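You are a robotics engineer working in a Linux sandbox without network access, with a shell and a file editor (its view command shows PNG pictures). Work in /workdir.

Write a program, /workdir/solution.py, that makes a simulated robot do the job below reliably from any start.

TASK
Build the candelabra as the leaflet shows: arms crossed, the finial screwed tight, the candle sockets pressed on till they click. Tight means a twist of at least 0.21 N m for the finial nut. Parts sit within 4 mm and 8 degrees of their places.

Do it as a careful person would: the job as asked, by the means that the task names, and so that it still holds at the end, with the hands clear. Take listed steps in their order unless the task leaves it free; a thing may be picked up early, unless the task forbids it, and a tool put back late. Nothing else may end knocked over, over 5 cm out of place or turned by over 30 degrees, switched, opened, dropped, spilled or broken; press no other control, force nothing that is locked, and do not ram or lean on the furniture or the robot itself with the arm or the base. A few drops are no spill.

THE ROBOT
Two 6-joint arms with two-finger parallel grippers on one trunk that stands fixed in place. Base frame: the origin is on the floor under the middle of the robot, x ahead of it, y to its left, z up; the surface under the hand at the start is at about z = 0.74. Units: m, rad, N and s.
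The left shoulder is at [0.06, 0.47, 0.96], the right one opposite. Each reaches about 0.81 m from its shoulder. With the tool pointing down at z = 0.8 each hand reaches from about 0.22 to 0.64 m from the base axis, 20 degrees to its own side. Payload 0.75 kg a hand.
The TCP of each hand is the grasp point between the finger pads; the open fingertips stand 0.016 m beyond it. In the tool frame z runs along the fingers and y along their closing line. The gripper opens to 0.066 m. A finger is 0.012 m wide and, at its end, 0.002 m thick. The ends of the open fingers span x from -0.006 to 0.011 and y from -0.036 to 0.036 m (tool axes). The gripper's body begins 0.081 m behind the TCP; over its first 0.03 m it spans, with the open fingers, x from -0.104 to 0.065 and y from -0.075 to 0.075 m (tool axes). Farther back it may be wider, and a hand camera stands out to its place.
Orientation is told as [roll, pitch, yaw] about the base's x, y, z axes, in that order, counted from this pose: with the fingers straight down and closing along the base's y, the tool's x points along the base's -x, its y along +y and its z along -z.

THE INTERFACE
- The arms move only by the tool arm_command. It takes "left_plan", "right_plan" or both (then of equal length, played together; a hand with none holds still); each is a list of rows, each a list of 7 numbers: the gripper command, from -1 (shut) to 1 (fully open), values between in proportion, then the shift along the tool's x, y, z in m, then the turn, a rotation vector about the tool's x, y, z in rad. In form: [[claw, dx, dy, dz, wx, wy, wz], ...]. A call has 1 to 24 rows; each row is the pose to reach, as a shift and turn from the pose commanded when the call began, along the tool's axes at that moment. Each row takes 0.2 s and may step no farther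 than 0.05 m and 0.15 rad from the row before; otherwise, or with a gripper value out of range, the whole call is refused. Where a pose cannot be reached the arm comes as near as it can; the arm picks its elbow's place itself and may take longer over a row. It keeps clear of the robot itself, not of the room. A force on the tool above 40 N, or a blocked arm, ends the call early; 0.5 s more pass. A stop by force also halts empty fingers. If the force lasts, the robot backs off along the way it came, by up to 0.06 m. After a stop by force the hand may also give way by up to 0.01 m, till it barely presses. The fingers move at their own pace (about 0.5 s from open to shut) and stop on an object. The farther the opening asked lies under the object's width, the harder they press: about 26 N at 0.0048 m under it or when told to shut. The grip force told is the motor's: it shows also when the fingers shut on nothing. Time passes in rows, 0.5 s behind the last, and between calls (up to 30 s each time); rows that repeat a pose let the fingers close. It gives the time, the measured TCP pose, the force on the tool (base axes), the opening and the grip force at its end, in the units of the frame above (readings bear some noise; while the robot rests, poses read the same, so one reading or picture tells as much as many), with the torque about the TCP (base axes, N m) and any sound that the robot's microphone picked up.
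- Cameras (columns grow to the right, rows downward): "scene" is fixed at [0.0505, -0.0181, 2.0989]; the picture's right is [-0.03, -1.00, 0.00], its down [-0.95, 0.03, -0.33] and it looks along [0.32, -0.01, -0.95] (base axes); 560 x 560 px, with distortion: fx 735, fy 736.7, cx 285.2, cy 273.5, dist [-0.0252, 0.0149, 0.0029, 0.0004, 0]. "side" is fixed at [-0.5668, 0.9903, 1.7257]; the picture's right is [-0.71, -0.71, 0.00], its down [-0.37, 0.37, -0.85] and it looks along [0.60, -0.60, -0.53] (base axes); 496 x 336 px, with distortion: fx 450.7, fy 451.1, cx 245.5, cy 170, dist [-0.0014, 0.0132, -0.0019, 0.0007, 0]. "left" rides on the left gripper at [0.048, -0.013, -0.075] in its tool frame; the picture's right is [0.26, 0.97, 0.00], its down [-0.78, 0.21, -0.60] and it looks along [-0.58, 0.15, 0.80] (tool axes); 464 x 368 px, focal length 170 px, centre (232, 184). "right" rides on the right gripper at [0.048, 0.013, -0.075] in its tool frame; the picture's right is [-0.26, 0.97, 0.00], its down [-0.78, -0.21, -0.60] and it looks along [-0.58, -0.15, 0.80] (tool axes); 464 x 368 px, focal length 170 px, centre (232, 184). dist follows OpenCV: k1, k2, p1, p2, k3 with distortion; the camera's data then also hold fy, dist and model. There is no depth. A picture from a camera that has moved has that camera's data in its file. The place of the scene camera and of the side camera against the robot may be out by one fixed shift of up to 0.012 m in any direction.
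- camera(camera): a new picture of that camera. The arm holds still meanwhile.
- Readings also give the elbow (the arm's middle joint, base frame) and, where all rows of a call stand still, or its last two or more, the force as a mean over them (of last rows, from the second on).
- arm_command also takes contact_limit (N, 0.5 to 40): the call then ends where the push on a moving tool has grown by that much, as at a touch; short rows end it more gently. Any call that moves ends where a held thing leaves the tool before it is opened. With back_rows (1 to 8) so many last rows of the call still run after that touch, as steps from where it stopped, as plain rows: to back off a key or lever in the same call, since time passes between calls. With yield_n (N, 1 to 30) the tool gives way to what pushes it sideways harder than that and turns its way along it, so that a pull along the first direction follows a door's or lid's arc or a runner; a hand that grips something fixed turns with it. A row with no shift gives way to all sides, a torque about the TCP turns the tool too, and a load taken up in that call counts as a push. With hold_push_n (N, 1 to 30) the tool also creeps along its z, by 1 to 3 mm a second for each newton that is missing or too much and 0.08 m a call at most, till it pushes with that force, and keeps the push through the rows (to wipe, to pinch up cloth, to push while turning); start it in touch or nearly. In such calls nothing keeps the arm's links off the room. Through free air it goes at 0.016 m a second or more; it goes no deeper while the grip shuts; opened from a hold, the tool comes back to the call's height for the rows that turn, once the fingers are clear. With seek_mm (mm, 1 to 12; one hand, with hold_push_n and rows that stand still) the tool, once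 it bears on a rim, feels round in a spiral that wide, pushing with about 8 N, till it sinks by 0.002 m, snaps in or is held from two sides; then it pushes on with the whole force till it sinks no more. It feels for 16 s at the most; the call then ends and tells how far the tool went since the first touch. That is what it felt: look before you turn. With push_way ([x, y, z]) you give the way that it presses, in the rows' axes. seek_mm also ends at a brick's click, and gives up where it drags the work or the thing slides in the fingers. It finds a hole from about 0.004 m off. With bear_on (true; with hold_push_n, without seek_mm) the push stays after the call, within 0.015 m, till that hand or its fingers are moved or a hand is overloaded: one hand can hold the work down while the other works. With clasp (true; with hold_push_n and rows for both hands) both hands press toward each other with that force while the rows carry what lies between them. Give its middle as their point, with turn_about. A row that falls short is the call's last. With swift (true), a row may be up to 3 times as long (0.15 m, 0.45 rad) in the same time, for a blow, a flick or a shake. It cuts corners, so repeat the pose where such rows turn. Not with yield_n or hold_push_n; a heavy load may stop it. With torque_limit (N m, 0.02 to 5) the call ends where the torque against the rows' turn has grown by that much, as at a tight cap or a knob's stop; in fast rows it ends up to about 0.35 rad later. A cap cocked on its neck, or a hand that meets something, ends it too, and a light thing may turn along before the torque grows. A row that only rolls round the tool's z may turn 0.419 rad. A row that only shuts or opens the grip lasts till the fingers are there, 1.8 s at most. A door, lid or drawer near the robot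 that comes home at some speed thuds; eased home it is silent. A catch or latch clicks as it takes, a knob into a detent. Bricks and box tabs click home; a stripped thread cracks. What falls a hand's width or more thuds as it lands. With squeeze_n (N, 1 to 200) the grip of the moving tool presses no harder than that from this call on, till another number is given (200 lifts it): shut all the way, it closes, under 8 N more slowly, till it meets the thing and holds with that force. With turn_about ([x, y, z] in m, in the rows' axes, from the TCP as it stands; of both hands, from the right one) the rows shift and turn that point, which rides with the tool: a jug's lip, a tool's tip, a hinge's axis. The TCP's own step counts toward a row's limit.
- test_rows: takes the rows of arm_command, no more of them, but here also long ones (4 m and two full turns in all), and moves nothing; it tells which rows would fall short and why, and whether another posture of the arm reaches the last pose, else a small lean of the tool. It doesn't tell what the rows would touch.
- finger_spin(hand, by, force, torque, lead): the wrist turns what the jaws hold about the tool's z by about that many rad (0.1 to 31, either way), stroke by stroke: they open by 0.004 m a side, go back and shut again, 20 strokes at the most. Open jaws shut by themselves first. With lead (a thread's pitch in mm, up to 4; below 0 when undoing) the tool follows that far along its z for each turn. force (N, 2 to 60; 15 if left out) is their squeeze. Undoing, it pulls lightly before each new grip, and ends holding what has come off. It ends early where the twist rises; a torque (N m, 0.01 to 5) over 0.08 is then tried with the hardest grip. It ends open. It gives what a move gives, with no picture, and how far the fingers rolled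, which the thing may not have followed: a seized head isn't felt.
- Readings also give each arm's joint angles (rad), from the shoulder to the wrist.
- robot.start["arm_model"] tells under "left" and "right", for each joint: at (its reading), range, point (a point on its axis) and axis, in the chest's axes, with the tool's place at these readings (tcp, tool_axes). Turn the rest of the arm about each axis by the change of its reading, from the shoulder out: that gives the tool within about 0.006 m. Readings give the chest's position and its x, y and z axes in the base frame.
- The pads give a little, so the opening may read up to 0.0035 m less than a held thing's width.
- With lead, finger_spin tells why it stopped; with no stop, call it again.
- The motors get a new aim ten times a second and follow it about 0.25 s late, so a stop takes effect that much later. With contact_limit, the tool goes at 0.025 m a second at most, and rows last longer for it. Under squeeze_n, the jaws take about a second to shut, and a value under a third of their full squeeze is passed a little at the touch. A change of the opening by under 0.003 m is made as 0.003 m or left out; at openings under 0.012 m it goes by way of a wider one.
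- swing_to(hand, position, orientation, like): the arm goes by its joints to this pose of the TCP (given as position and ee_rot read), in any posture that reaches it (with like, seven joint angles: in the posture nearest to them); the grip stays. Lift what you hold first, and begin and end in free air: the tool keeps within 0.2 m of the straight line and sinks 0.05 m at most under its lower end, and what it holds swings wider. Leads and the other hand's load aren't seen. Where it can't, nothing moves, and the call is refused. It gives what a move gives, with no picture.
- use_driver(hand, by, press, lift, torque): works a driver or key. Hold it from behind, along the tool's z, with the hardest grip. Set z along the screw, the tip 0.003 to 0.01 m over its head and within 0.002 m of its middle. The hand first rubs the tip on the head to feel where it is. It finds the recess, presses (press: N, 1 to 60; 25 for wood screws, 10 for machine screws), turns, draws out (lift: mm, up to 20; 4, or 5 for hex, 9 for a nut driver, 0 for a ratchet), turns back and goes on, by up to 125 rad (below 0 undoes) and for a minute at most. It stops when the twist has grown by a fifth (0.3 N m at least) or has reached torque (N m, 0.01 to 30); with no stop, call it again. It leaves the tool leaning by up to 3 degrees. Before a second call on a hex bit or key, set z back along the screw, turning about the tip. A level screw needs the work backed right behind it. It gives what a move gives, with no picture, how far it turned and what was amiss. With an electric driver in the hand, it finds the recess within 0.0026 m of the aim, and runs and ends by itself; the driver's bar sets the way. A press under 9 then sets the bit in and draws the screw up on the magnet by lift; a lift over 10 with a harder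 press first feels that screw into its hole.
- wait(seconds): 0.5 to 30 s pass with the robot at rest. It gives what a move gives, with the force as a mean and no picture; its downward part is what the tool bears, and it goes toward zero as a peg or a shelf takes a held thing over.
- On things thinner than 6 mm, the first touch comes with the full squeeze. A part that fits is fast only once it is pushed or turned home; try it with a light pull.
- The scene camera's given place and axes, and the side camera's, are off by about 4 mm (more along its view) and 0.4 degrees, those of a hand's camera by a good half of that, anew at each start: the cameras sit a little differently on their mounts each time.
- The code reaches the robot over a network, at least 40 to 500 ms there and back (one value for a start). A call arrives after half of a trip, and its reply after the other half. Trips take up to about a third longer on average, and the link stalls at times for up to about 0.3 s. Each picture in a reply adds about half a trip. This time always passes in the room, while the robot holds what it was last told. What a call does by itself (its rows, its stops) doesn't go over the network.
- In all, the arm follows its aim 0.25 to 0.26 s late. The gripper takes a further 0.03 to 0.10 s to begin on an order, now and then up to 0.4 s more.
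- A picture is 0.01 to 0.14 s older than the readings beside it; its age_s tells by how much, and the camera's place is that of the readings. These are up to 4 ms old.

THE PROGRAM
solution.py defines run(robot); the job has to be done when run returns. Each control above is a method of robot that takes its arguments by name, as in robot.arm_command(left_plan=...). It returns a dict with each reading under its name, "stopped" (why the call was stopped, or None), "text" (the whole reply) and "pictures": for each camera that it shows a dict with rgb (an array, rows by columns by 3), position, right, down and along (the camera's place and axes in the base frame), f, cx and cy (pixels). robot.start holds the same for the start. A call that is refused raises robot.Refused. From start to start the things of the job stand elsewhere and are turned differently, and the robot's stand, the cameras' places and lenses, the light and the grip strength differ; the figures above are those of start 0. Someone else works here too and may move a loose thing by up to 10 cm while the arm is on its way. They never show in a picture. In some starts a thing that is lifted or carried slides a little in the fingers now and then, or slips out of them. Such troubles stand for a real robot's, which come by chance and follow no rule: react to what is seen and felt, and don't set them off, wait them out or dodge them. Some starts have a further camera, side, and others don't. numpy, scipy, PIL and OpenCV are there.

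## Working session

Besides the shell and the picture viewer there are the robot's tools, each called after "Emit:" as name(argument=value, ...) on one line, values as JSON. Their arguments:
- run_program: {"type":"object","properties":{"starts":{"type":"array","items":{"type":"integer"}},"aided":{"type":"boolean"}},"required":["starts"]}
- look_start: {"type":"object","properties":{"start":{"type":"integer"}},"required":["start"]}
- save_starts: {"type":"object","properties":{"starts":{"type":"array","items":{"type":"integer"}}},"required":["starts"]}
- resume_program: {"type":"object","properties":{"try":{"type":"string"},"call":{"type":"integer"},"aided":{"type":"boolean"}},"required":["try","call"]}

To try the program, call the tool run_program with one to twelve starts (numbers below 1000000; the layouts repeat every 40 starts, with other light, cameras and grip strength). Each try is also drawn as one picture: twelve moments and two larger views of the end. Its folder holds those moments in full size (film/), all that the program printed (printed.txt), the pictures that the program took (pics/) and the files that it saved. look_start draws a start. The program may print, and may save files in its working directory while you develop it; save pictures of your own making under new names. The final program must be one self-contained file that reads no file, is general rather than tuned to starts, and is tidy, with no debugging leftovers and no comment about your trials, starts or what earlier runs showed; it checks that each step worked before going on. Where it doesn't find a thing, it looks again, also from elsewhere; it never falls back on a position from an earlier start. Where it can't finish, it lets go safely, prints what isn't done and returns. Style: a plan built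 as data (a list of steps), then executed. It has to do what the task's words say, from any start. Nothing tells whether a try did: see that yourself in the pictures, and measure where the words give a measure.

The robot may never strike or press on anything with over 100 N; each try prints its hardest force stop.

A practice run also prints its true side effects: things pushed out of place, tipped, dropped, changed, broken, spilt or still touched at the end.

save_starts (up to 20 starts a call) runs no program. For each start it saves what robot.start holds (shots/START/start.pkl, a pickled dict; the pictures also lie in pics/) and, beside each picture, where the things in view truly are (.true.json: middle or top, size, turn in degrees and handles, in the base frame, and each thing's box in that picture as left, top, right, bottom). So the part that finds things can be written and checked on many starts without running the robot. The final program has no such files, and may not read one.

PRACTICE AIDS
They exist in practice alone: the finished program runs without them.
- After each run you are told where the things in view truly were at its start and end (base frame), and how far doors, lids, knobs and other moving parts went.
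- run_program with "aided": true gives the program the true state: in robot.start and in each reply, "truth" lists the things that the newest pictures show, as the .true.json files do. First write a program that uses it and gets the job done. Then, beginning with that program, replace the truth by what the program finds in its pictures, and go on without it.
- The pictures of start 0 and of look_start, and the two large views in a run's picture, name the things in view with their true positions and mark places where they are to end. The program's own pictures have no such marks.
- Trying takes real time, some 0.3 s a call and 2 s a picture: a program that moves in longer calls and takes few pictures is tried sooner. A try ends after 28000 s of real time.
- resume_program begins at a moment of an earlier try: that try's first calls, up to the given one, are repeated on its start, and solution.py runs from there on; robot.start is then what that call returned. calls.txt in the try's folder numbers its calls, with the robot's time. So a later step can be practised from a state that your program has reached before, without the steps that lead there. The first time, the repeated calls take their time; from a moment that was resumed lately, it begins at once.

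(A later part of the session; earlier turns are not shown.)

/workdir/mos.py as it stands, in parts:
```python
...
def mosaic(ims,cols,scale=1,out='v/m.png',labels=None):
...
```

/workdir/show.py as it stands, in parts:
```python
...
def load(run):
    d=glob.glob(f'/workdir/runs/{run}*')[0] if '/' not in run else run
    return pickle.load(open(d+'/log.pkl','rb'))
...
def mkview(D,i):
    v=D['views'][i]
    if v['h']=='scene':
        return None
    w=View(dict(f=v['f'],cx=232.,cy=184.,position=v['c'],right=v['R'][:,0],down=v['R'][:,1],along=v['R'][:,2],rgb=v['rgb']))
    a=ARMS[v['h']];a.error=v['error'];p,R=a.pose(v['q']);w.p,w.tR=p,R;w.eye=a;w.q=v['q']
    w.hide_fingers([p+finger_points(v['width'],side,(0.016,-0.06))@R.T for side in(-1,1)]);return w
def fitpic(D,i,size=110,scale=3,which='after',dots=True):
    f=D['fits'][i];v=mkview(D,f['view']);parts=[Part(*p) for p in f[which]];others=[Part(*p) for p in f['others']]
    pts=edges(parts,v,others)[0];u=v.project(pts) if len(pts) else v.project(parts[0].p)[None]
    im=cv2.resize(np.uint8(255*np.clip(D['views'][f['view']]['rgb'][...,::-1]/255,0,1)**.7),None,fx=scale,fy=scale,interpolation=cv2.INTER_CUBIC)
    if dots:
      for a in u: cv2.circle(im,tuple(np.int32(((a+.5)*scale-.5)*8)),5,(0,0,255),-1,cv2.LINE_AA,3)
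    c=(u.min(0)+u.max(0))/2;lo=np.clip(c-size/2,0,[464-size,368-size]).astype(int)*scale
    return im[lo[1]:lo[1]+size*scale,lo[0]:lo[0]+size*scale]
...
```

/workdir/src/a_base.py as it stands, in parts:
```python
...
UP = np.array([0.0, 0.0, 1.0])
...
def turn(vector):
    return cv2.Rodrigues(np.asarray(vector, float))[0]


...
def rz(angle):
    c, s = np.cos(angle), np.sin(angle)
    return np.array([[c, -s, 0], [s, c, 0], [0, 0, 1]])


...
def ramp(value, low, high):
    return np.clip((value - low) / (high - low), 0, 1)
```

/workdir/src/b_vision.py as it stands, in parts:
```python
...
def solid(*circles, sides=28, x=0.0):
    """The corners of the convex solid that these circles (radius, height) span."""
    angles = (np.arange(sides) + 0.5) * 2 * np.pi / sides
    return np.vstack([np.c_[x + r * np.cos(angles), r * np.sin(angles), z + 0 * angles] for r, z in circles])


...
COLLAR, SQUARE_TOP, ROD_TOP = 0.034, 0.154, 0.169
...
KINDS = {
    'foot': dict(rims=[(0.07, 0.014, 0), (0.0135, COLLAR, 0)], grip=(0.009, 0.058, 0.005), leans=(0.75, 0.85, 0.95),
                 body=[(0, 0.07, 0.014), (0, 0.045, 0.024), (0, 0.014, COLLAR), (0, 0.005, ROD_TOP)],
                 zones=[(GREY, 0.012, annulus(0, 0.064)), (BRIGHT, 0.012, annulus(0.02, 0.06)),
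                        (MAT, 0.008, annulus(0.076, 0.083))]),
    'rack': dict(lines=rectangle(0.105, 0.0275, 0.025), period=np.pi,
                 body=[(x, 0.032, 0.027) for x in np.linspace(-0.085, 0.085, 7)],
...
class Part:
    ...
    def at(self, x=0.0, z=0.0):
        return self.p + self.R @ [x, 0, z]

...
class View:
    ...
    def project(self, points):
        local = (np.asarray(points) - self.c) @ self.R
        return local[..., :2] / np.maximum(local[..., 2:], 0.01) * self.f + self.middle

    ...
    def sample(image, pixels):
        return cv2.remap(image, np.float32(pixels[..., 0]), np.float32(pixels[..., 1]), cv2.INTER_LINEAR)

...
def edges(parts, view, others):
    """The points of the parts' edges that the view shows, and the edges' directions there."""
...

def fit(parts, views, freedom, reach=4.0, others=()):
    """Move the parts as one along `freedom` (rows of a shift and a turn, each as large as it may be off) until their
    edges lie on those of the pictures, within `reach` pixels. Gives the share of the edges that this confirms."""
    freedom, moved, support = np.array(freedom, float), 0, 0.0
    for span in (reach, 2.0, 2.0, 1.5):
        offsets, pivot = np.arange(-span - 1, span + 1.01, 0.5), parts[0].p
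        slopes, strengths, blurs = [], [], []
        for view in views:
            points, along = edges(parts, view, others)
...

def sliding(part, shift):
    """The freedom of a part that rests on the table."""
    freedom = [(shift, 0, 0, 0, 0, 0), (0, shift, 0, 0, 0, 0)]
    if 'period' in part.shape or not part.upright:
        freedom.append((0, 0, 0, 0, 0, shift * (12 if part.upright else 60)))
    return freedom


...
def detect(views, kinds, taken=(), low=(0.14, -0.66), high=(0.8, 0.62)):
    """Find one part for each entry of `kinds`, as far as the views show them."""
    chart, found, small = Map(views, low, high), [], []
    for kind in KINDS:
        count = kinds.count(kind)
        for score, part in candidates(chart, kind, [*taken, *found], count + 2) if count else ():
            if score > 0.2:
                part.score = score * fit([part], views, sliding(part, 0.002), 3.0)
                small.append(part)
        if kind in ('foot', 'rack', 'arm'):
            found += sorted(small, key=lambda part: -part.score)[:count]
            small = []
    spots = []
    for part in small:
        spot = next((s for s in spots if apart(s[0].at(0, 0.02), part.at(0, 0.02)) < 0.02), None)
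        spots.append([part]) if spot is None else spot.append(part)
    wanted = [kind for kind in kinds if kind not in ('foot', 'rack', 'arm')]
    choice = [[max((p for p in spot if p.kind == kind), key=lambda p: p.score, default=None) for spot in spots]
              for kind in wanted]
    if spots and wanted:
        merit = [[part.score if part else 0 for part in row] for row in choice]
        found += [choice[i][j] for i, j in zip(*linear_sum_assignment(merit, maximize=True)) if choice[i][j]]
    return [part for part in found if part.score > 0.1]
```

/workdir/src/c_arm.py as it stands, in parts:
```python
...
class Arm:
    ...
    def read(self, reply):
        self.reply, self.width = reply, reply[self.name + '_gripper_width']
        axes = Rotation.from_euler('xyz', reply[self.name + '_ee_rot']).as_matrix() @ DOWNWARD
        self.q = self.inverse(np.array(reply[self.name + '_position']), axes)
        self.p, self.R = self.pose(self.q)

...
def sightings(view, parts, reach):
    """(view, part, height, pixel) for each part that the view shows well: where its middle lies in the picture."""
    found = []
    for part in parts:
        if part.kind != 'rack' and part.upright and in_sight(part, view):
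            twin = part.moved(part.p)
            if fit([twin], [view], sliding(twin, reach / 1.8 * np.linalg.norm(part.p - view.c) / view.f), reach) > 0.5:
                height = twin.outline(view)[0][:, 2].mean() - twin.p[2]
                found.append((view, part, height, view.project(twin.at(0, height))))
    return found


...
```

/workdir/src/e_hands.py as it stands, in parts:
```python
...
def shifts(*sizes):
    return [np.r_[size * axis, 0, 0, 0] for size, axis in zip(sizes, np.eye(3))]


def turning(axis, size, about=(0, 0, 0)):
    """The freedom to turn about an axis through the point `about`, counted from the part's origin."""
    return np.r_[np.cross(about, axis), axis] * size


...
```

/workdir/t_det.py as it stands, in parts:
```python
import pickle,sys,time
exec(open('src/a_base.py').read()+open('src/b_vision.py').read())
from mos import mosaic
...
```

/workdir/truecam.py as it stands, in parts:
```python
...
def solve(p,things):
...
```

View /workdir/v/m.png

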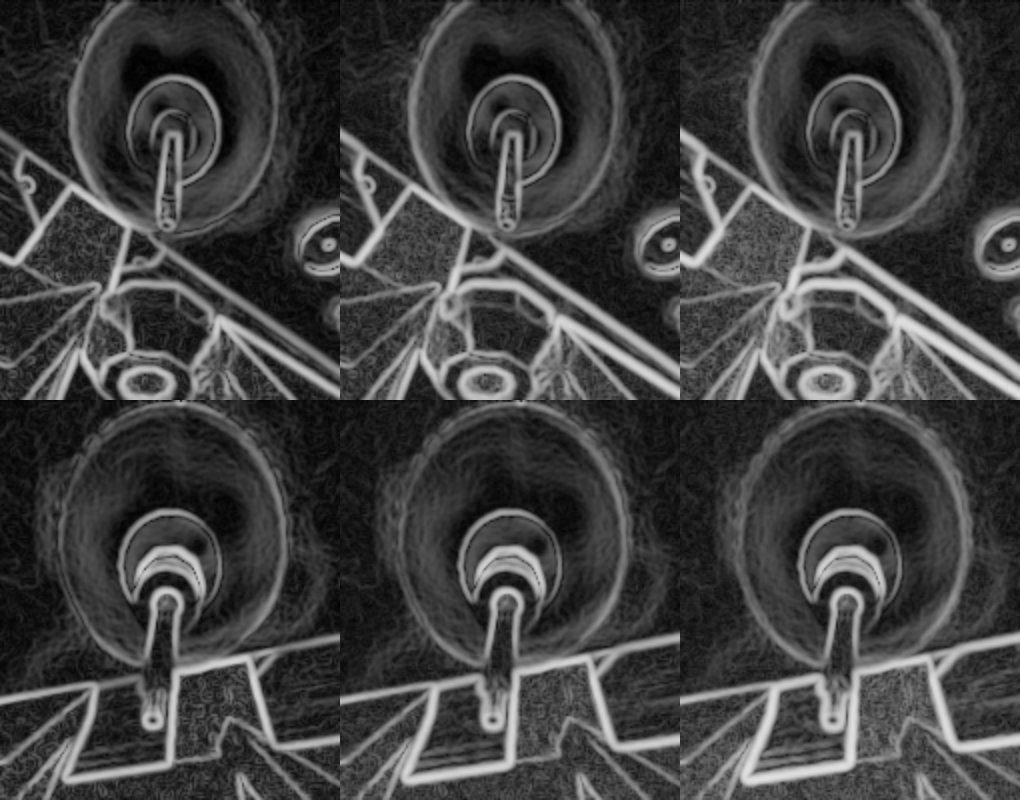

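```bash
cd /workdir; python - <<'E'
s=open('src/b_vision.py').read()
a=s.index('def fit(parts');b=s.index('def sliding(')
s=s[:a]+'''def edge_profiles(parts, views, freedom, others, span):
    """For the points of the parts' edges: how many pixels each freedom moves them across the edge, the contrast at
    offsets of up to `span` pixels (by default as far as the freedom takes them), and how sharp they can be."""
    seen = []
    for view in views:
        points, along = edges(parts, view, others)
        if len(points) >= 8:
            pixels = view.project(points)
            tangent = view.project(points + 1e-4 * along) - pixels
            tangent /= np.linalg.norm(tangent, axis=1, keepdims=True) + 1e-12
            normal = tangent[:, ::-1] * [1, -1]
            shifted = [view.project(points + 0.01 * (f[:3] + np.cross(f[3:], points - parts[0].p))) for f in freedom]
            seen.append((view, pixels, tangent, normal, ((np.array(shifted) - pixels) * normal).sum(axis=2).T / 0.01,
                         np.hypot(0.5, 0.0003 * view.f / np.linalg.norm(points - view.c, axis=1))))
    if not seen:
        return None
    slope, blur = (np.concatenate([entry[k] for entry in seen]) for k in (4, 5))
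    span = span or np.clip(np.ceil(1.6 * np.linalg.norm(slope, axis=1).max()), 2, 24)
    offsets, strengths = np.arange(-span - 1, span + 1.01, 0.5), []
    for view, pixels, tangent, normal, _, _ in seen:
        across = pixels[:, None] + offsets[None, :, None] * normal[:, None]
        profile = sum(view.sample(view.rgb, across + k * tangent[:, None]) for k in (-1, 0, 1)) / 3
        light = profile.mean(axis=2, keepdims=True)
        profile = light + 2.2 * (profile - light)
        strengths.append(np.linalg.norm(profile[:, 2:] - profile[:, :-2], axis=2) / (light.mean(axis=1) + 25))
    return slope, np.vstack(strengths), offsets[1:-1], blur


def fit(parts, views, freedom, others=()):
    """Move the parts as one along `freedom` (rows of a shift and a turn, each as large as it may be off) until their
    edges lie on those of the pictures. Gives the share of the edges that this confirms."""
    freedom, moved, support = np.array(freedom, float), 0, 0.0
    for span in (None, 2.0, 2.0, 1.5):
        profiles = edge_profiles(parts, views, freedom, others, span)
        if profiles is None:
            return 0.0
        slope, strength, offsets, blur = profiles
        rows = np.arange(len(slope))
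        if span is None:
            count = (61, 41, 17, 9, 5, 5)[len(freedom) - 1]
            guesses = np.array(list(itertools.product(np.linspace(-1.5, 1.5, count), repeat=len(freedom))))
            cells = np.rint((guesses @ slope.T - offsets[0]) / 0.5).astype(int) + 1
            merit = np.pad(strength / (strength + 0.15), ((0, 0), (1, 1)))[rows, np.clip(cells, 0, len(offsets) + 1)]
            step = guesses[np.argmax(merit.mean(axis=1) - 0.004 * (guesses ** 2).sum(axis=1))]
        else:
            inner = strength[:, 1:-1]
            peaks = inner * ((inner >= strength[:, :-2]) & (inner > strength[:, 2:]))
            k = np.argmax(peaks * np.exp(-(offsets[1:-1] / span) ** 2), axis=1) + 1
            before, peak, after = strength[rows, k - 1], peaks[rows, k - 1], strength[rows, k + 1]
            error = offsets[k] + 0.25 * (after - before) / np.maximum(2 * peak - before - after, 1e-6) * (peak > 0)
            trust, step = ramp(peak, 0.02, 0.12), np.zeros(len(freedom))
            for _ in range(4):
                weight = trust / (1 + ((error - slope @ step) / blur) ** 2) / 2
                step = np.linalg.solve(slope.T * weight @ slope + np.eye(len(freedom)),
                                       slope.T * weight @ error - moved)
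            support = np.mean(ramp(peak, 0.02, 0.06) * (abs(error - slope @ step) < 1.6 * blur))
        moved = moved + step
        pivot, shift, twist = parts[0].p, (step @ freedom)[:3], turn((step @ freedom)[3:])
        for part in parts:
            part.p, part.R = pivot + shift + twist @ (part.p - pivot), twist @ part.R
    return support


'''+s[b:]
s=s.replace("sliding(part, 0.002), 3.0)","sliding(part, 0.002))")
s=s.replace("""    'foot': dict(rims=[(0.07, 0.014, 0), (0.0135, COLLAR, 0)], grip=(0.009, 0.058, 0.005), leans=(0.75, 0.85, 0.95),
                 body=[(0, 0.07, 0.014), (0, 0.045, 0.024), (0, 0.014, COLLAR), (0, 0.005, ROD_TOP)],
""","""    'foot': dict(rims=[(0.07, 0.014, 0), (0.03, 0.023, 0)], grip=(0.009, 0.058, 0.005), leans=(0.75, 0.85, 0.95),
                 body=[(0, 0.07, 0.014), (0, 0.03, 0.024), (0, 0.014, COLLAR)],
""")
s=s.replace("""    'rack': dict(""","""    'rod': dict(hulls=[solid((0.0053, COLLAR), (0.0053, SQUARE_TOP - 0.001), sides=4),
                       solid((0.0025, SQUARE_TOP + 0.004), (0.0025, ROD_TOP), sides=12)], body=[(0, 0.005, ROD_TOP)]),
    'rack': dict(""")
open('src/b_vision.py','w').write(s)
s=open('src/c_arm.py').read()
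s=s.replace("/ view.f), reach) > 0.5:","/ view.f)) > 0.5:")
open('src/c_arm.py','w').write(s)
E
cat > t_f.py <<'E'
exec(open('show.py').read().split("if __name__")[0])
D=load('032');ims=[]
for i in (9,13,14,19,20):
    f=D['fits'][i];v=mkview(D,f['view']);p=np.array([.3319,-.003,.74]);R=rz(np.radians(32))
    parts=[Part('foot',p,R),Part('rod',p,R)]+[Part('purple bead',p+.034*UP)]*(i>13)+[Part('spacer',p+.062*UP)]*(i>19)
    hid=[Part(*o) for o in f['others']]
    s=fit(parts,[v],shifts(.006,.006),hid);a=parts[0].p.copy()
    s2=fit(parts,[v],shifts(.0008,.0008,.0015)+[turning(np.eye(3)[k],.005,[0,0,.08]) for k in (0,1)],hid)
    print(i,'%.2f %.2f'%(s,s2),a,parts[0].p,parts[0].at(0,ROD_TOP))
    D['fits'][i]['after']=[(q.kind,q.p,q.R) for q in parts];ims.append(fitpic(D,i,170,3))
mosaic(ims,3)
E
python t_f.py
```

```text
9 0.81 0.93 [ 0.3319 -0.0034  0.74  ] [ 0.3316 -0.003   0.7406] [ 0.3312 -0.0039  0.9096]
13 0.68 0.69 [ 0.3275 -0.0034  0.74  ] [ 0.3275 -0.0036  0.7393] [ 0.3274 -0.0034  0.9083]
14 0.78 0.79 [ 0.3266 -0.0031  0.74  ] [ 0.3266 -0.0033  0.7399] [ 0.3267 -0.0029  0.9089]
19 0.65 0.64 [ 0.3271 -0.0033  0.74  ] [ 0.3272 -0.0034  0.7389] [ 0.3266 -0.003   0.9079]
20 0.67 0.69 [ 0.3274 -0.0033  0.74  ] [ 0.3275 -0.0034  0.7402] [ 0.3273 -0.0033  0.9092]
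```

View /workdir/v/m.png

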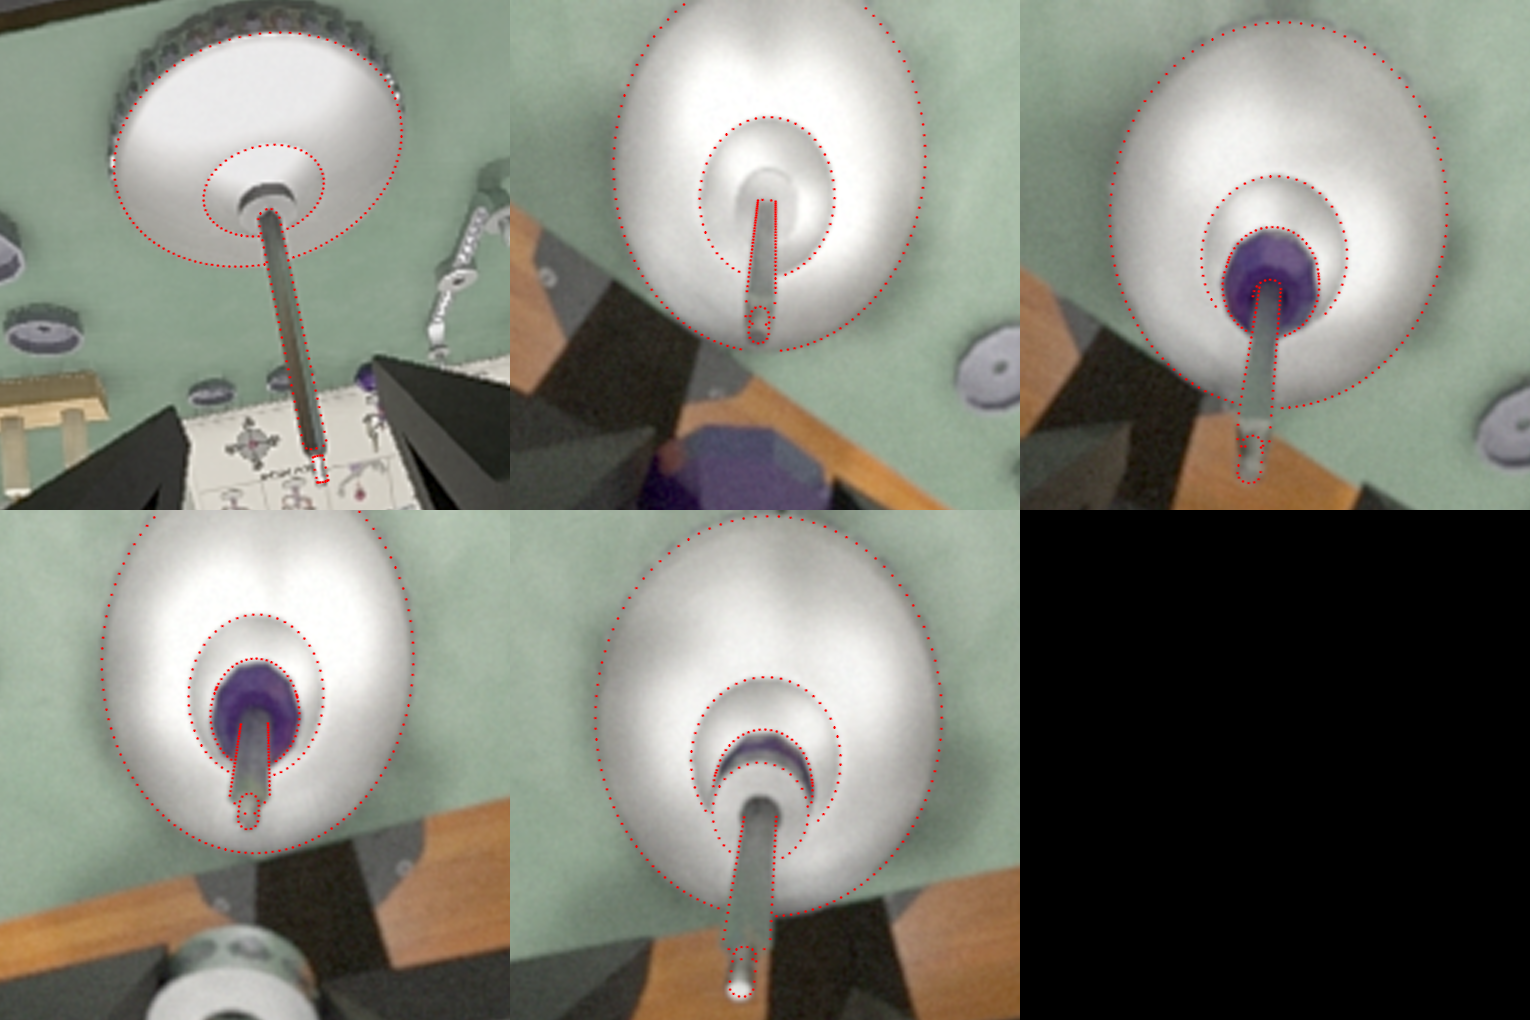

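```bash
cd /workdir; tail -n 30 dev/e13.py dev/e14.py dev/e15.py dev/e16.py; for r in 015 016 017 018; do echo == $r; tail -n 14 runs/${r}_start0/printed.txt | cut -c1-330; done
```

```text
==> dev/e13.py <==
def run(robot):
  try:
    L=Arm(robot,'left');R=Arm(robot,'right');cal0(L,R);L.claw=-1
    foot=np.array([.374,.009,.74])
    for k in range(10):
        r=roll(L,2.7-L.q[5],.3,torque_limit=.15,**(dict(hold_push_n=3) if k==0 else {}));t=T(L,'finial',L.p)
        if r['stopped'] and k>1: break
        L.grip(claw(.042));roll(L,-2.7-L.q[5]);T(L,'finial',L.p)
        g=np.array([*foot[:2],t['centre'][2]+.004]);L.settle(g,attitude(np.arctan2(-L.R[1,0],-L.R[0,0])),n=2,tol=.0015)
        L.grip(-1);st(L,'regrip')
    T(L,'foot',L.p)
    for k in range(12):
        r=robot.arm_command(left_plan=[[-1,0,0,0,0,0,.04]]*3);L.read(r);print(L.q[5],L.width,r['left_wrist_torque'],r['left_ft_force'],[k for k in r if 'sound' in k]);T(L,'finial',L.p)
    T(L,'foot',L.p)
  finally:
    pickle.dump(LOG,open('log.pkl','wb'))

==> dev/e14.py <==
def run(robot):
  try:
    L=Arm(robot,'left');R=Arm(robot,'right');cal0(L,R);L.claw=.5
    L.line(L.p+[0,0,.06]);L.joint([.25,.35,1.0],attitude(-.5))
    a=np.radians(-64.5);pin=np.array([.374+.095*np.cos(a),.014+.095*np.sin(a),.89])
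    pick(R,[.42,-.221,.758],.8,0,.066);T(R,'ring',R.p);R.look()
    Rr=attitude(.8);g=pin+[0,0,.007+.005]
    R.joint(g+[0,0,.06],Rr);R.look();R.line(g+[0,0,.012],Rr)
    for dx,mode in [(0,'plain'),(.002,'plain'),(.003,'seek')]:
        servo(R,'ring',g+[dx,0,0],Rr,2);R.look()
        raw(R,[[0]*6]*14,hold_push_n=4);st(R,'push');T(R,'ring',R.p)
        if mode=='seek': seek(R,6,5);st(R,'seek');T(R,'ring',R.p)
        else: R.line(g+[0,0,.014],Rr,step=.005)
    R.grip(1);R.line(R.p+[0,0,.08]);T(R,'ring',pin);R.look()
    s=np.array([.306,-.234,.772]);R.joint(s+[0,0,.2],attitude(0));R.line(s+[0,0,.04]);R.look()
    pick(R,s,0,0,.06,lift=.005);R.grip(1);pick(R,s,1.57,0,.06,lift=.005);R.grip(1);pick(R,s,0,0,.06);R.look()
  finally:
    pickle.dump(LOG,open('log.pkl','wb'))

==> dev/e15.py <==
def run(robot):
  try:
    L=Arm(robot,'left');R=Arm(robot,'right');cal0(L,R);R.claw=-1
    pin=np.array([.414,-.072,.89])
    Rr=attitude(.8);g=pin+[0.001,0.002,.033+.006]
    R.joint(g+[0,0,.04],Rr);R.look();R.line(g,Rr);R.settle(g,Rr,n=3);R.look();st(R,'over')
    seek(R,8,5);st(R,'seek');T(R,'ring',R.p);T(R,'foot',R.p);R.look()
    for f in (8,12,16,20,24):
        r=raw(R,[[0]*6]*8,hold_push_n=f);st(R,'push%d'%f);T(R,'ring',R.p);T(R,'foot',R.p)
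        if 'click' in r['text']: break
    R.look()
    R.line(R.p+[0,0,.004],step=.002);R.grip(.3);R.line(R.p+[0,0,.06]);R.look();T(R,'ring',pin)
  finally:
    pickle.dump(LOG,open('log.pkl','wb'))

==> dev/e16.py <==
def run(robot):
    L=Arm(robot,'left');L.claw=0;rng=np.random.default_rng(0);out=[]
    def S(qs): L.send(qs);return L.q.copy()
    for pos,hd,lean in [([.36,.02,.98],-1.0,0),([.40,.0,1.0],-.5,.5)]:
        L.joint(np.array(pos)+[0,0,-.02],attitude(hd,lean));L.line(pos)
        print('lag',(L.q-L.qc)*1e3)
        for j in (0,2,1,3,4,5):
            qc=L.qc.copy();rec=[]
            for sgn in (1,-1):
                q=L.qc.copy();q[j]+=sgn*.05;S([q])
                for k in range(9):
                    q=L.qc.copy();q[j]+=sgn*.0015;a=L.q[j];S([q]);rec.append((L.q[j]-L.qc[j])*1e3)
            print('creep',j,np.round(rec,1));S([qc])
        for j in (0,2,3,4):
            for prof in ([0],[-.005,0],[-.012,-.008,-.004,0],[.012,-.009,.007,-.005,.004,-.003,.002,0]):
                rec=[];qc=L.qc.copy();t0=L.r['time']
                for k in range(5):
                    e=np.eye(6)[j];t=qc+e*rng.uniform(-.005,.005);m=2.5 if j==2 else 1
                    S([t-e*.025*m]*2+[t+e*x*m for x in prof]);rec.append((L.q[j]-L.qc[j])*1e3)
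                print('approach',j,len(prof),np.round(rec,1),round((L.r['time']-t0)/5,1));S([qc])
== 015
   T candelabra arm [0.374, 0.009, 0.908] 19.0 0 [0.885, 0.932]
== 016
picked left p [0.3341 0.363  0.7585] w 0.0283 gf 25.6 F [ 1.4 -0.6  1.3] M [0.05, 0.0, -0.04] t 303.2
   T finial nut [0.329, 0.363, 0.859] -71.0 89 [0.843, 0.875]
comfy (np.float64(0.5988159207133678), np.float64(-1.9999999999999991), array([-0.8671,  0.6753,  1.8452,  0.7404,  1.116 ,  0.6269]))
   T finial nut [0.377, 0.28, 0.773] -110.0 0 [0.751, 0.795]
put left p [0.3817 0.2736 0.7711] w 0.0281 gf 26.0 F [-1.4  1.7  0.6] M [0.09, 0.02, 0.04] t 315.3
   T finial nut [0.381, 0.276, 0.765] -110.0 1 [0.742, 0.787]
   T finial nut [0.381, 0.276, 0.762] -110.0 0 [0.74, 0.784]
   T finial nut [0.381, 0.276, 0.762] -110.0 0 [0.74, 0.784]
picked left p [0.3798 0.2764 0.7665] w 0.0283 gf 26.3 F [ 1.9 -0.1  3.3] M [0.05, 0.08, -0.03] t 331.6
   T finial nut [0.383, 0.275, 0.972] -109.0 1 [0.95, 0.994]
   T finial nut [0.374, 0.007, 0.945] -113.0 1 [0.922, 0.967]
    ['the left tool went since the first touch: [-0.0037, 0.0026, -0.0066]', 'stops so far: 1, the hardest at 51 N', 'stopped in row 2 (left hand): it sank and bears again, or is held from two sides; the commanded pose is now the measured one']
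seek left p [0.3692 0.0081 0.9281] w 0.0253 gf 26.5 F [-0.4  2.2  2.1] M [-0.07, 0.02, 0.01] t 353.8
   T finial nut [0.374, 0.007, 0.928] -125.0 6 [0.904, 0.952]
== 017
   T finial nut [0.374, 0.013, 0.926] 172.0 0 [0.904, 0.948]
   T candelabra foot [0.374, 0.013, 0.824] 122.0 0 [0.74, 0.909]
    ['stops so far: 1, the hardest at 51 N', 'fingers rolled: 0.07', 'strokes: 2', 'stopped: the twist at the wrist rose to the torque asked for'] ['stopped', 'text', 'time', 'stops so far', 'fingers rolled', 'strokes', 'truth', 'pictures']
spin left p [0.3781 0.011  0.9053] w 0.0458 gf 0.0 F [ 0.1 -0.9 -1.1] M [-0.02, 0.05, 0.0] t 577.9
   T finial nut [0.374, 0.013, 0.926] 169.0 0 [0.904, 0.948]
   T candelabra foot [0.374, 0.013, 0.824] 119.0 0 [0.74, 0.909]
    ['stops so far: 1, the hardest at 51 N', 'fingers rolled: 0.0', 'strokes: 2', 'stopped: the twist at the wrist rose to the torque asked for'] ['stopped', 'text', 'time', 'stops so far', 'fingers rolled', 'strokes', 'truth', 'pictures']
spin left p [0.3782 0.011  0.9046] w 0.0458 gf 0.0 F [ 1.2 -0.9  0.3] M [0.01, 0.03, 0.02] t 591.7
   T finial nut [0.374, 0.013, 0.926] 167.0 0 [0.904, 0.948]
   T candelabra foot [0.374, 0.013, 0.824] 117.0 0 [0.74, 0.909]
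    ['stops so far: 1, the hardest at 51 N', 'fingers rolled: 0.052', 'strokes: 2', 'stopped: the twist at the wrist rose to the torque asked for'] ['stopped', 'text', 'time', 'stops so far', 'fingers rolled', 'strokes', 'truth', 'pictures']
spin left p [0.378  0.0111 0.9041] w 0.0458 gf 0.0 F [ 0.4 -0.9  0.3] M [-0.02, 0.05, 0.01] t 605.4
   T finial nut [0.374, 0.014, 0.926] 165.0 0 [0.904, 0.948]
   T candelabra foot [0.374, 0.014, 0.824] 115.0 0 [0.74, 0.909]
== 018
   roll -5.389 None [0.3739 0.0104 0.9369] 0.0421 [ 4.2 -6.8  0.5] [0.07, 0.0, 0.0] 378.5
   T finial nut [-0.187, 0.554, 0.014] 30.0 90 [-0.006, 0.033]
Traceback (most recent call last):
  File "solution.py", line 166, in run
    g=np.array([*foot[:2],t['centre'][2]+.004]);L.settle(g,attitude(np.arctan2(-L.R[1,0],-L.R[0,0])),n=2,tol=.0015)
                                                ~~~~~~~~^^^^^^^^^^^^^^^^^^^^^^^^^^^^^^^^^^^^^^^^^^^^^^^^^^^^^^^^^^^
  File "solution.py", line 80, in settle
    qt=s.ik(np.array(p,float),R)-s.off
       ~~~~~~~~~~~~~~~~~~~~~~~~~^~~~~~
TypeError: unsupported operand type(s) for -: 'NoneType' and 'float'
```

```bash
cd /workdir; tail -n 25 dev/e12.py dev/e17.py dev/e18.py; for r in 017 018 019 020 021 022; do echo == $r; grep -v "^    \[" runs/${r}_start0/printed.txt | head -n 9 | cut -c1-200; done; grep -l "0.899" runs/0[12]*/printed.txt
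```

```text
==> dev/e12.py <==
def run(robot):
  try:
    L=Arm(robot,'left');R=Arm(robot,'right');cal0(L,R);L.claw=-1
    for k in range(6):
        r=spin(L,by=12,force=15,lead=.8,torque=.3);st(L,'spin');T(L,'finial',L.p);T(L,'foot',L.p);L.look()
  finally:
    pickle.dump(LOG,open('log.pkl','wb'))

==> dev/e17.py <==
    return q,A.fk(q)[0]
def run(robot):
    L=Arm(robot,'left');L.claw=0;rng=np.random.default_rng(0)
    profs={'A':[1,-.75,.58,-.42,.33,-.25,.17,0],'B':[1,-.8,.62,-.46,.32,-.2,.1,-.05,0],'C':[1,1,-.7,-.7,.45,.45,-.25,-.25,0],'D':[1,-.66,.33,0]}
    for it in range(20):
        name='ABCD'[it%4];prof=profs[name]
        pos=np.array([.35,0.03,.93])+rng.uniform(-.03,.03,3);lean=rng.choice([0,0,.4]);hd=-1+rng.uniform(-1,1)*(1 if lean==0 else .5)
        R=attitude(hd,lean);qt=L.ik(pos,R);qh=qt.copy();qh[1]-=.022
        L.joint(pos+[0,0,.035],R);t0=L.r['time']
        amp=np.array([.008,0,.02,.014,.014,.008]);mid=np.array([0,.030,.012,0,0,0])
        L.send([qh-mid+amp*x for x in prof]);rec=[];lag0=(L.q-L.qc)*1e3
        bias=np.zeros(6)
        for k in range(10):
            q,p=landing(L,L.q,pos[2]);e=(pos-p)[:2];rec.append(np.linalg.norm(e)*1e3)
            if rec[-1]<.35: break
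            J=np.array([(landing(L,L.q+np.eye(6)[j]*1e-3,pos[2])[1]-p)[:2]/1e-3 for j in (3,4)]).T
            d=np.zeros(6);d[3:5]=np.linalg.solve(J,e)
            bias[3:5]+=((L.q-L.qc)-bias)[3:5]/(k+2)
            c=L.qc.copy();c[3:5]=(L.q+d-bias)[3:5]
            m=np.zeros(6);m[3:5]=1
            L.send([c+amp*m*x for x in prof])
        t1=L.r['time'];q0=L.q.copy();tilt=np.degrees(np.linalg.norm(turn_of(L.fk(q)[1].T@R)))
        L.send([L.qc+np.eye(6)[1]*.005*(i+1) for i in range(6)])
        q,p=landing(L,L.q,pos[2])
        print(name,lean,'lag',np.round(lag0),np.round(rec,1),'t',round(t1-t0),'tilt',round(tilt,2),'end',np.round((p-pos)[:2]*1e3,2),'dq',np.round((L.q-q0)*1e3,1))

==> dev/e18.py <==
def run(robot):
    L=Arm(robot,'left');L.claw=0;np.set_printoptions(precision=1)
    for it,pos in enumerate([[.36,.02,.96],[.33,.08,.93]]):
        L.joint(pos,attitude(-1.));print('moved',(L.q-L.qc)*1e3)
        for k in range(4):
            L.read(robot.wait(seconds=.5));print('wait ',(L.q-L.qc)*1e3)
        for k in range(4):
            L.send([L.qc]);print('still',(L.q-L.qc)*1e3)
        for k in range(8):
            L.send([L.qc+np.eye(6)[1]*.006]);print('shldr',(L.q-L.qc)*1e3)
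        for k in range(3):
            L.send([L.qc+np.eye(6)[1]*.002*(i+1) for i in range(10)]);print('slow ',(L.q-L.qc)*1e3)
        for k in range(3):
            L.send([L.qc+np.eye(6)[5]*.05]);print('roll ',(L.q-L.qc)*1e3)
== 017
spin left p [0.37   0.0042 0.9144] w 0.066 gf 0.1 F [-0.5  1.1  0.2] M [0.01, -0.01, -0.02] t 418.3
   T finial nut [0.374, 0.009, 0.927] -8.0 0 [0.905, 0.949]
   T candelabra foot [0.374, 0.009, 0.824] 105.0 0 [0.74, 0.909]
spin left p [0.3761 0.0088 0.9033] w 0.0658 gf 0.1 F [ 3.1 -4.3  0.7] M [0.06, 0.01, 0.04] t 525.5
   T finial nut [0.376, 0.009, 0.926] 154.0 0 [0.904, 0.948]
   T candelabra foot [0.376, 0.009, 0.824] 104.0 0 [0.74, 0.909]
spin left p [0.3783 0.0108 0.9061] w 0.0658 gf 0.1 F [ 1.2 -1.3  0.1] M [0.0, 0.06, 0.02] t 563.5
   T finial nut [0.374, 0.013, 0.926] 172.0 0 [0.904, 0.948]
   T candelabra foot [0.374, 0.013, 0.824] 122.0 0 [0.74, 0.909]
== 018
[-0.9801  0.8075  0.6802  0.0241  1.6651 -0.625 ]
   roll -2.073 None [0.372  0.0051 0.9505] 0.0278 [ 3.4 -4.5 -0.1] [0.06, 0.04, 0.0] 346.6
   T finial nut [0.375, 0.011, 0.934] 5.0 1 [0.912, 0.956]
touch left p [0.3786 0.0054 0.9344] w 0.0276 gf 26.1 F [ 2.4 -2.3 10.5] M [0.1, 0.1, 0.01] t 355.8
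   T finial nut [0.375, 0.011, 0.931] 4.0 1 [0.908, 0.954]
   roll 5.379 None [0.3767 0.0036 0.9345] 0.0274 [ 2.5 -3.8  4.9] [0.06, 0.07, 0.02] 360.4
   T finial nut [0.37, 0.008, 0.931] 55.0 2 [0.908, 0.954]
   roll -5.385 None [0.3768 0.0053 0.9297] 0.0423 [-1.2  1.9 -0.3] [-0.04, -0.05, 0.02] 366.1
   T finial nut [-0.187, 0.554, 0.014] 30.0 90 [-0.006, 0.033]
== 019
   roll 3.314 None [0.3794 0.0081 0.9288] 0.0248 [ 7.4 -9.7  5.2] [0.05, 0.04, 0.02] 357.5
   T finial nut [0.371, 0.012, 0.929] 44.0 7 [0.904, 0.953]
   roll -5.37 None [0.3702 0.0094 0.9217] 0.0419 [-0.5  0.1 -0.1] [0.06, 0.02, 0.0] 363.3
   T finial nut [0.374, 0.009, 0.927] 31.0 0 [0.905, 0.949]
regrip left p [0.3757 0.0106 0.932 ] w 0.0267 gf 25.6 F [-0.8  0.7  0.1] M [-0.07, -0.02, -0.01] t 366.4
   roll 5.364 None [0.3674 0.0067 0.9317] 0.0267 [-1.8  0.3  1.6] [0.09, 0.03, 0.05] 370.7
   T finial nut [0.368, 0.007, 0.926] 82.0 0 [0.904, 0.949]
   roll -5.381 None [0.3747 0.009  0.9322] 0.0416 [-0.5  0.3 -1.4] [-0.06, -0.04, 0.01] 375.5
   T finial nut [0.367, 0.007, 0.926] 88.0 0 [0.904, 0.948]
== 020
picked right p [ 0.4227 -0.2181  0.7589] w 0.0511 gf 25.6 F [ 2.1  1.4 -0.5] M [-0.08, 0.05, 0.03] t 622.6
   T drip ring [0.417, -0.222, 0.941] 137.0 1 [0.933, 0.948]
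   T drip ring [0.417, -0.071, 0.902] 137.0 0 [0.895, 0.909]
push right p [ 0.4231 -0.0667  0.9028] w 0.0508 gf 25.9 F [1.4 2.8 4. ] M [-0.04, -0.01, 0.01] t 639.0
   T drip ring [0.42, -0.068, 0.891] 137.0 2 [0.883, 0.898]
   T drip ring [0.414, -0.07, 0.901] 137.0 0 [0.894, 0.908]
push right p [ 0.4207 -0.0697  0.8896] w 0.0508 gf 26.0 F [0.3 0.1 4. ] M [-0.09, 0.11, 0.01] t 649.8
   T drip ring [0.418, -0.072, 0.877] 137.0 1 [0.87, 0.885]
   T drip ring [0.415, -0.075, 0.898] 137.0 1 [0.891, 0.906]
== 021
over right p [ 0.4158 -0.0684  0.9304] w 0.026 gf 26.1 F [4.4 5.2 0.2] M [0.05, -0.03, -0.05] t 731.1
seek right p [ 0.4215 -0.0679  0.9103] w 0.0262 gf 26.4 F [2.3 2.7 4.4] M [-0.02, -0.03, 0.01] t 737.5
   T drip ring [0.415, -0.076, 0.872] 137.0 7 [0.861, 0.883]
   T candelabra foot [0.374, 0.014, 0.824] 115.0 0 [0.74, 0.909]
push8 right p [ 0.4234 -0.066   0.9087] w 0.0262 gf 25.7 F [3.  4.5 7.8] M [-0.09, 0.04, 0.02] t 740.6
   T drip ring [0.415, -0.076, 0.872] 135.0 6 [0.861, 0.883]
   T candelabra foot [0.374, 0.014, 0.824] 115.0 0 [0.74, 0.909]
push12 right p [ 0.425  -0.0641  0.9063] w 0.0262 gf 25.6 F [ 3.1  1.8 10.1] M [-0.13, 0.06, 0.02] t 743.5
   T drip ring [0.415, -0.076, 0.871] 136.0 7 [0.86, 0.882]
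== 022
lag [-4.5214 33.8872 23.2709  0.0309 -4.1339 -0.6967]
creep 0 [-0.  -1.5 -0.7 -2.3 -2.8 -4.1 -3.1 -3.4 -4.7 -2.  -0.7  0.7  2.2  3.4  2.8  4.2  3.4  4.4]
creep 2 [18.2 15.4 11.5 13.7  1.1 -0.4  4.2 11.  14.6  3.1  2.4  3.3  6.1  7.3  8.8 11.8 13.3 14.9]
creep 1 [15.8 15.  12.1 12.7  8.6  5.6  6.4  5.5  3.3 27.2 29.9 30.  30.9 32.3 33.1 33.4 35.2 34.7]
creep 3 [-4.4 -5.9 -7.4 -8.9  0.7 -0.9 -2.4 -2.9 -4.4  4.9  7.4  8.9 -0.8  0.8  2.3  3.8  1.2  2.7]
creep 4 [ -4.1  -5.2  -6.7 -10.6 -12.1   1.5  -3.   -5.6  -2.7   9.3   8.9  10.4  -2.7  -1.5  -0.9   0.2   0.4  -0.3]
creep 5 [-3.8 -5.3 -6.8 -1.1 -1.5 -3.1 -4.6 -5.9 -0.5  5.  -1.2  0.3  1.6  3.2  4.6  6.1 -0.2  1.2]
approach 0 1 [-1.3  0.7  2.4  2.6 -0.6] 1.3
approach 0 2 [-4.2 -3.8 -4.4 -1.7 -4.3] 1.5
runs/013_start0/printed.txt
runs/019_start0/printed.txt
```

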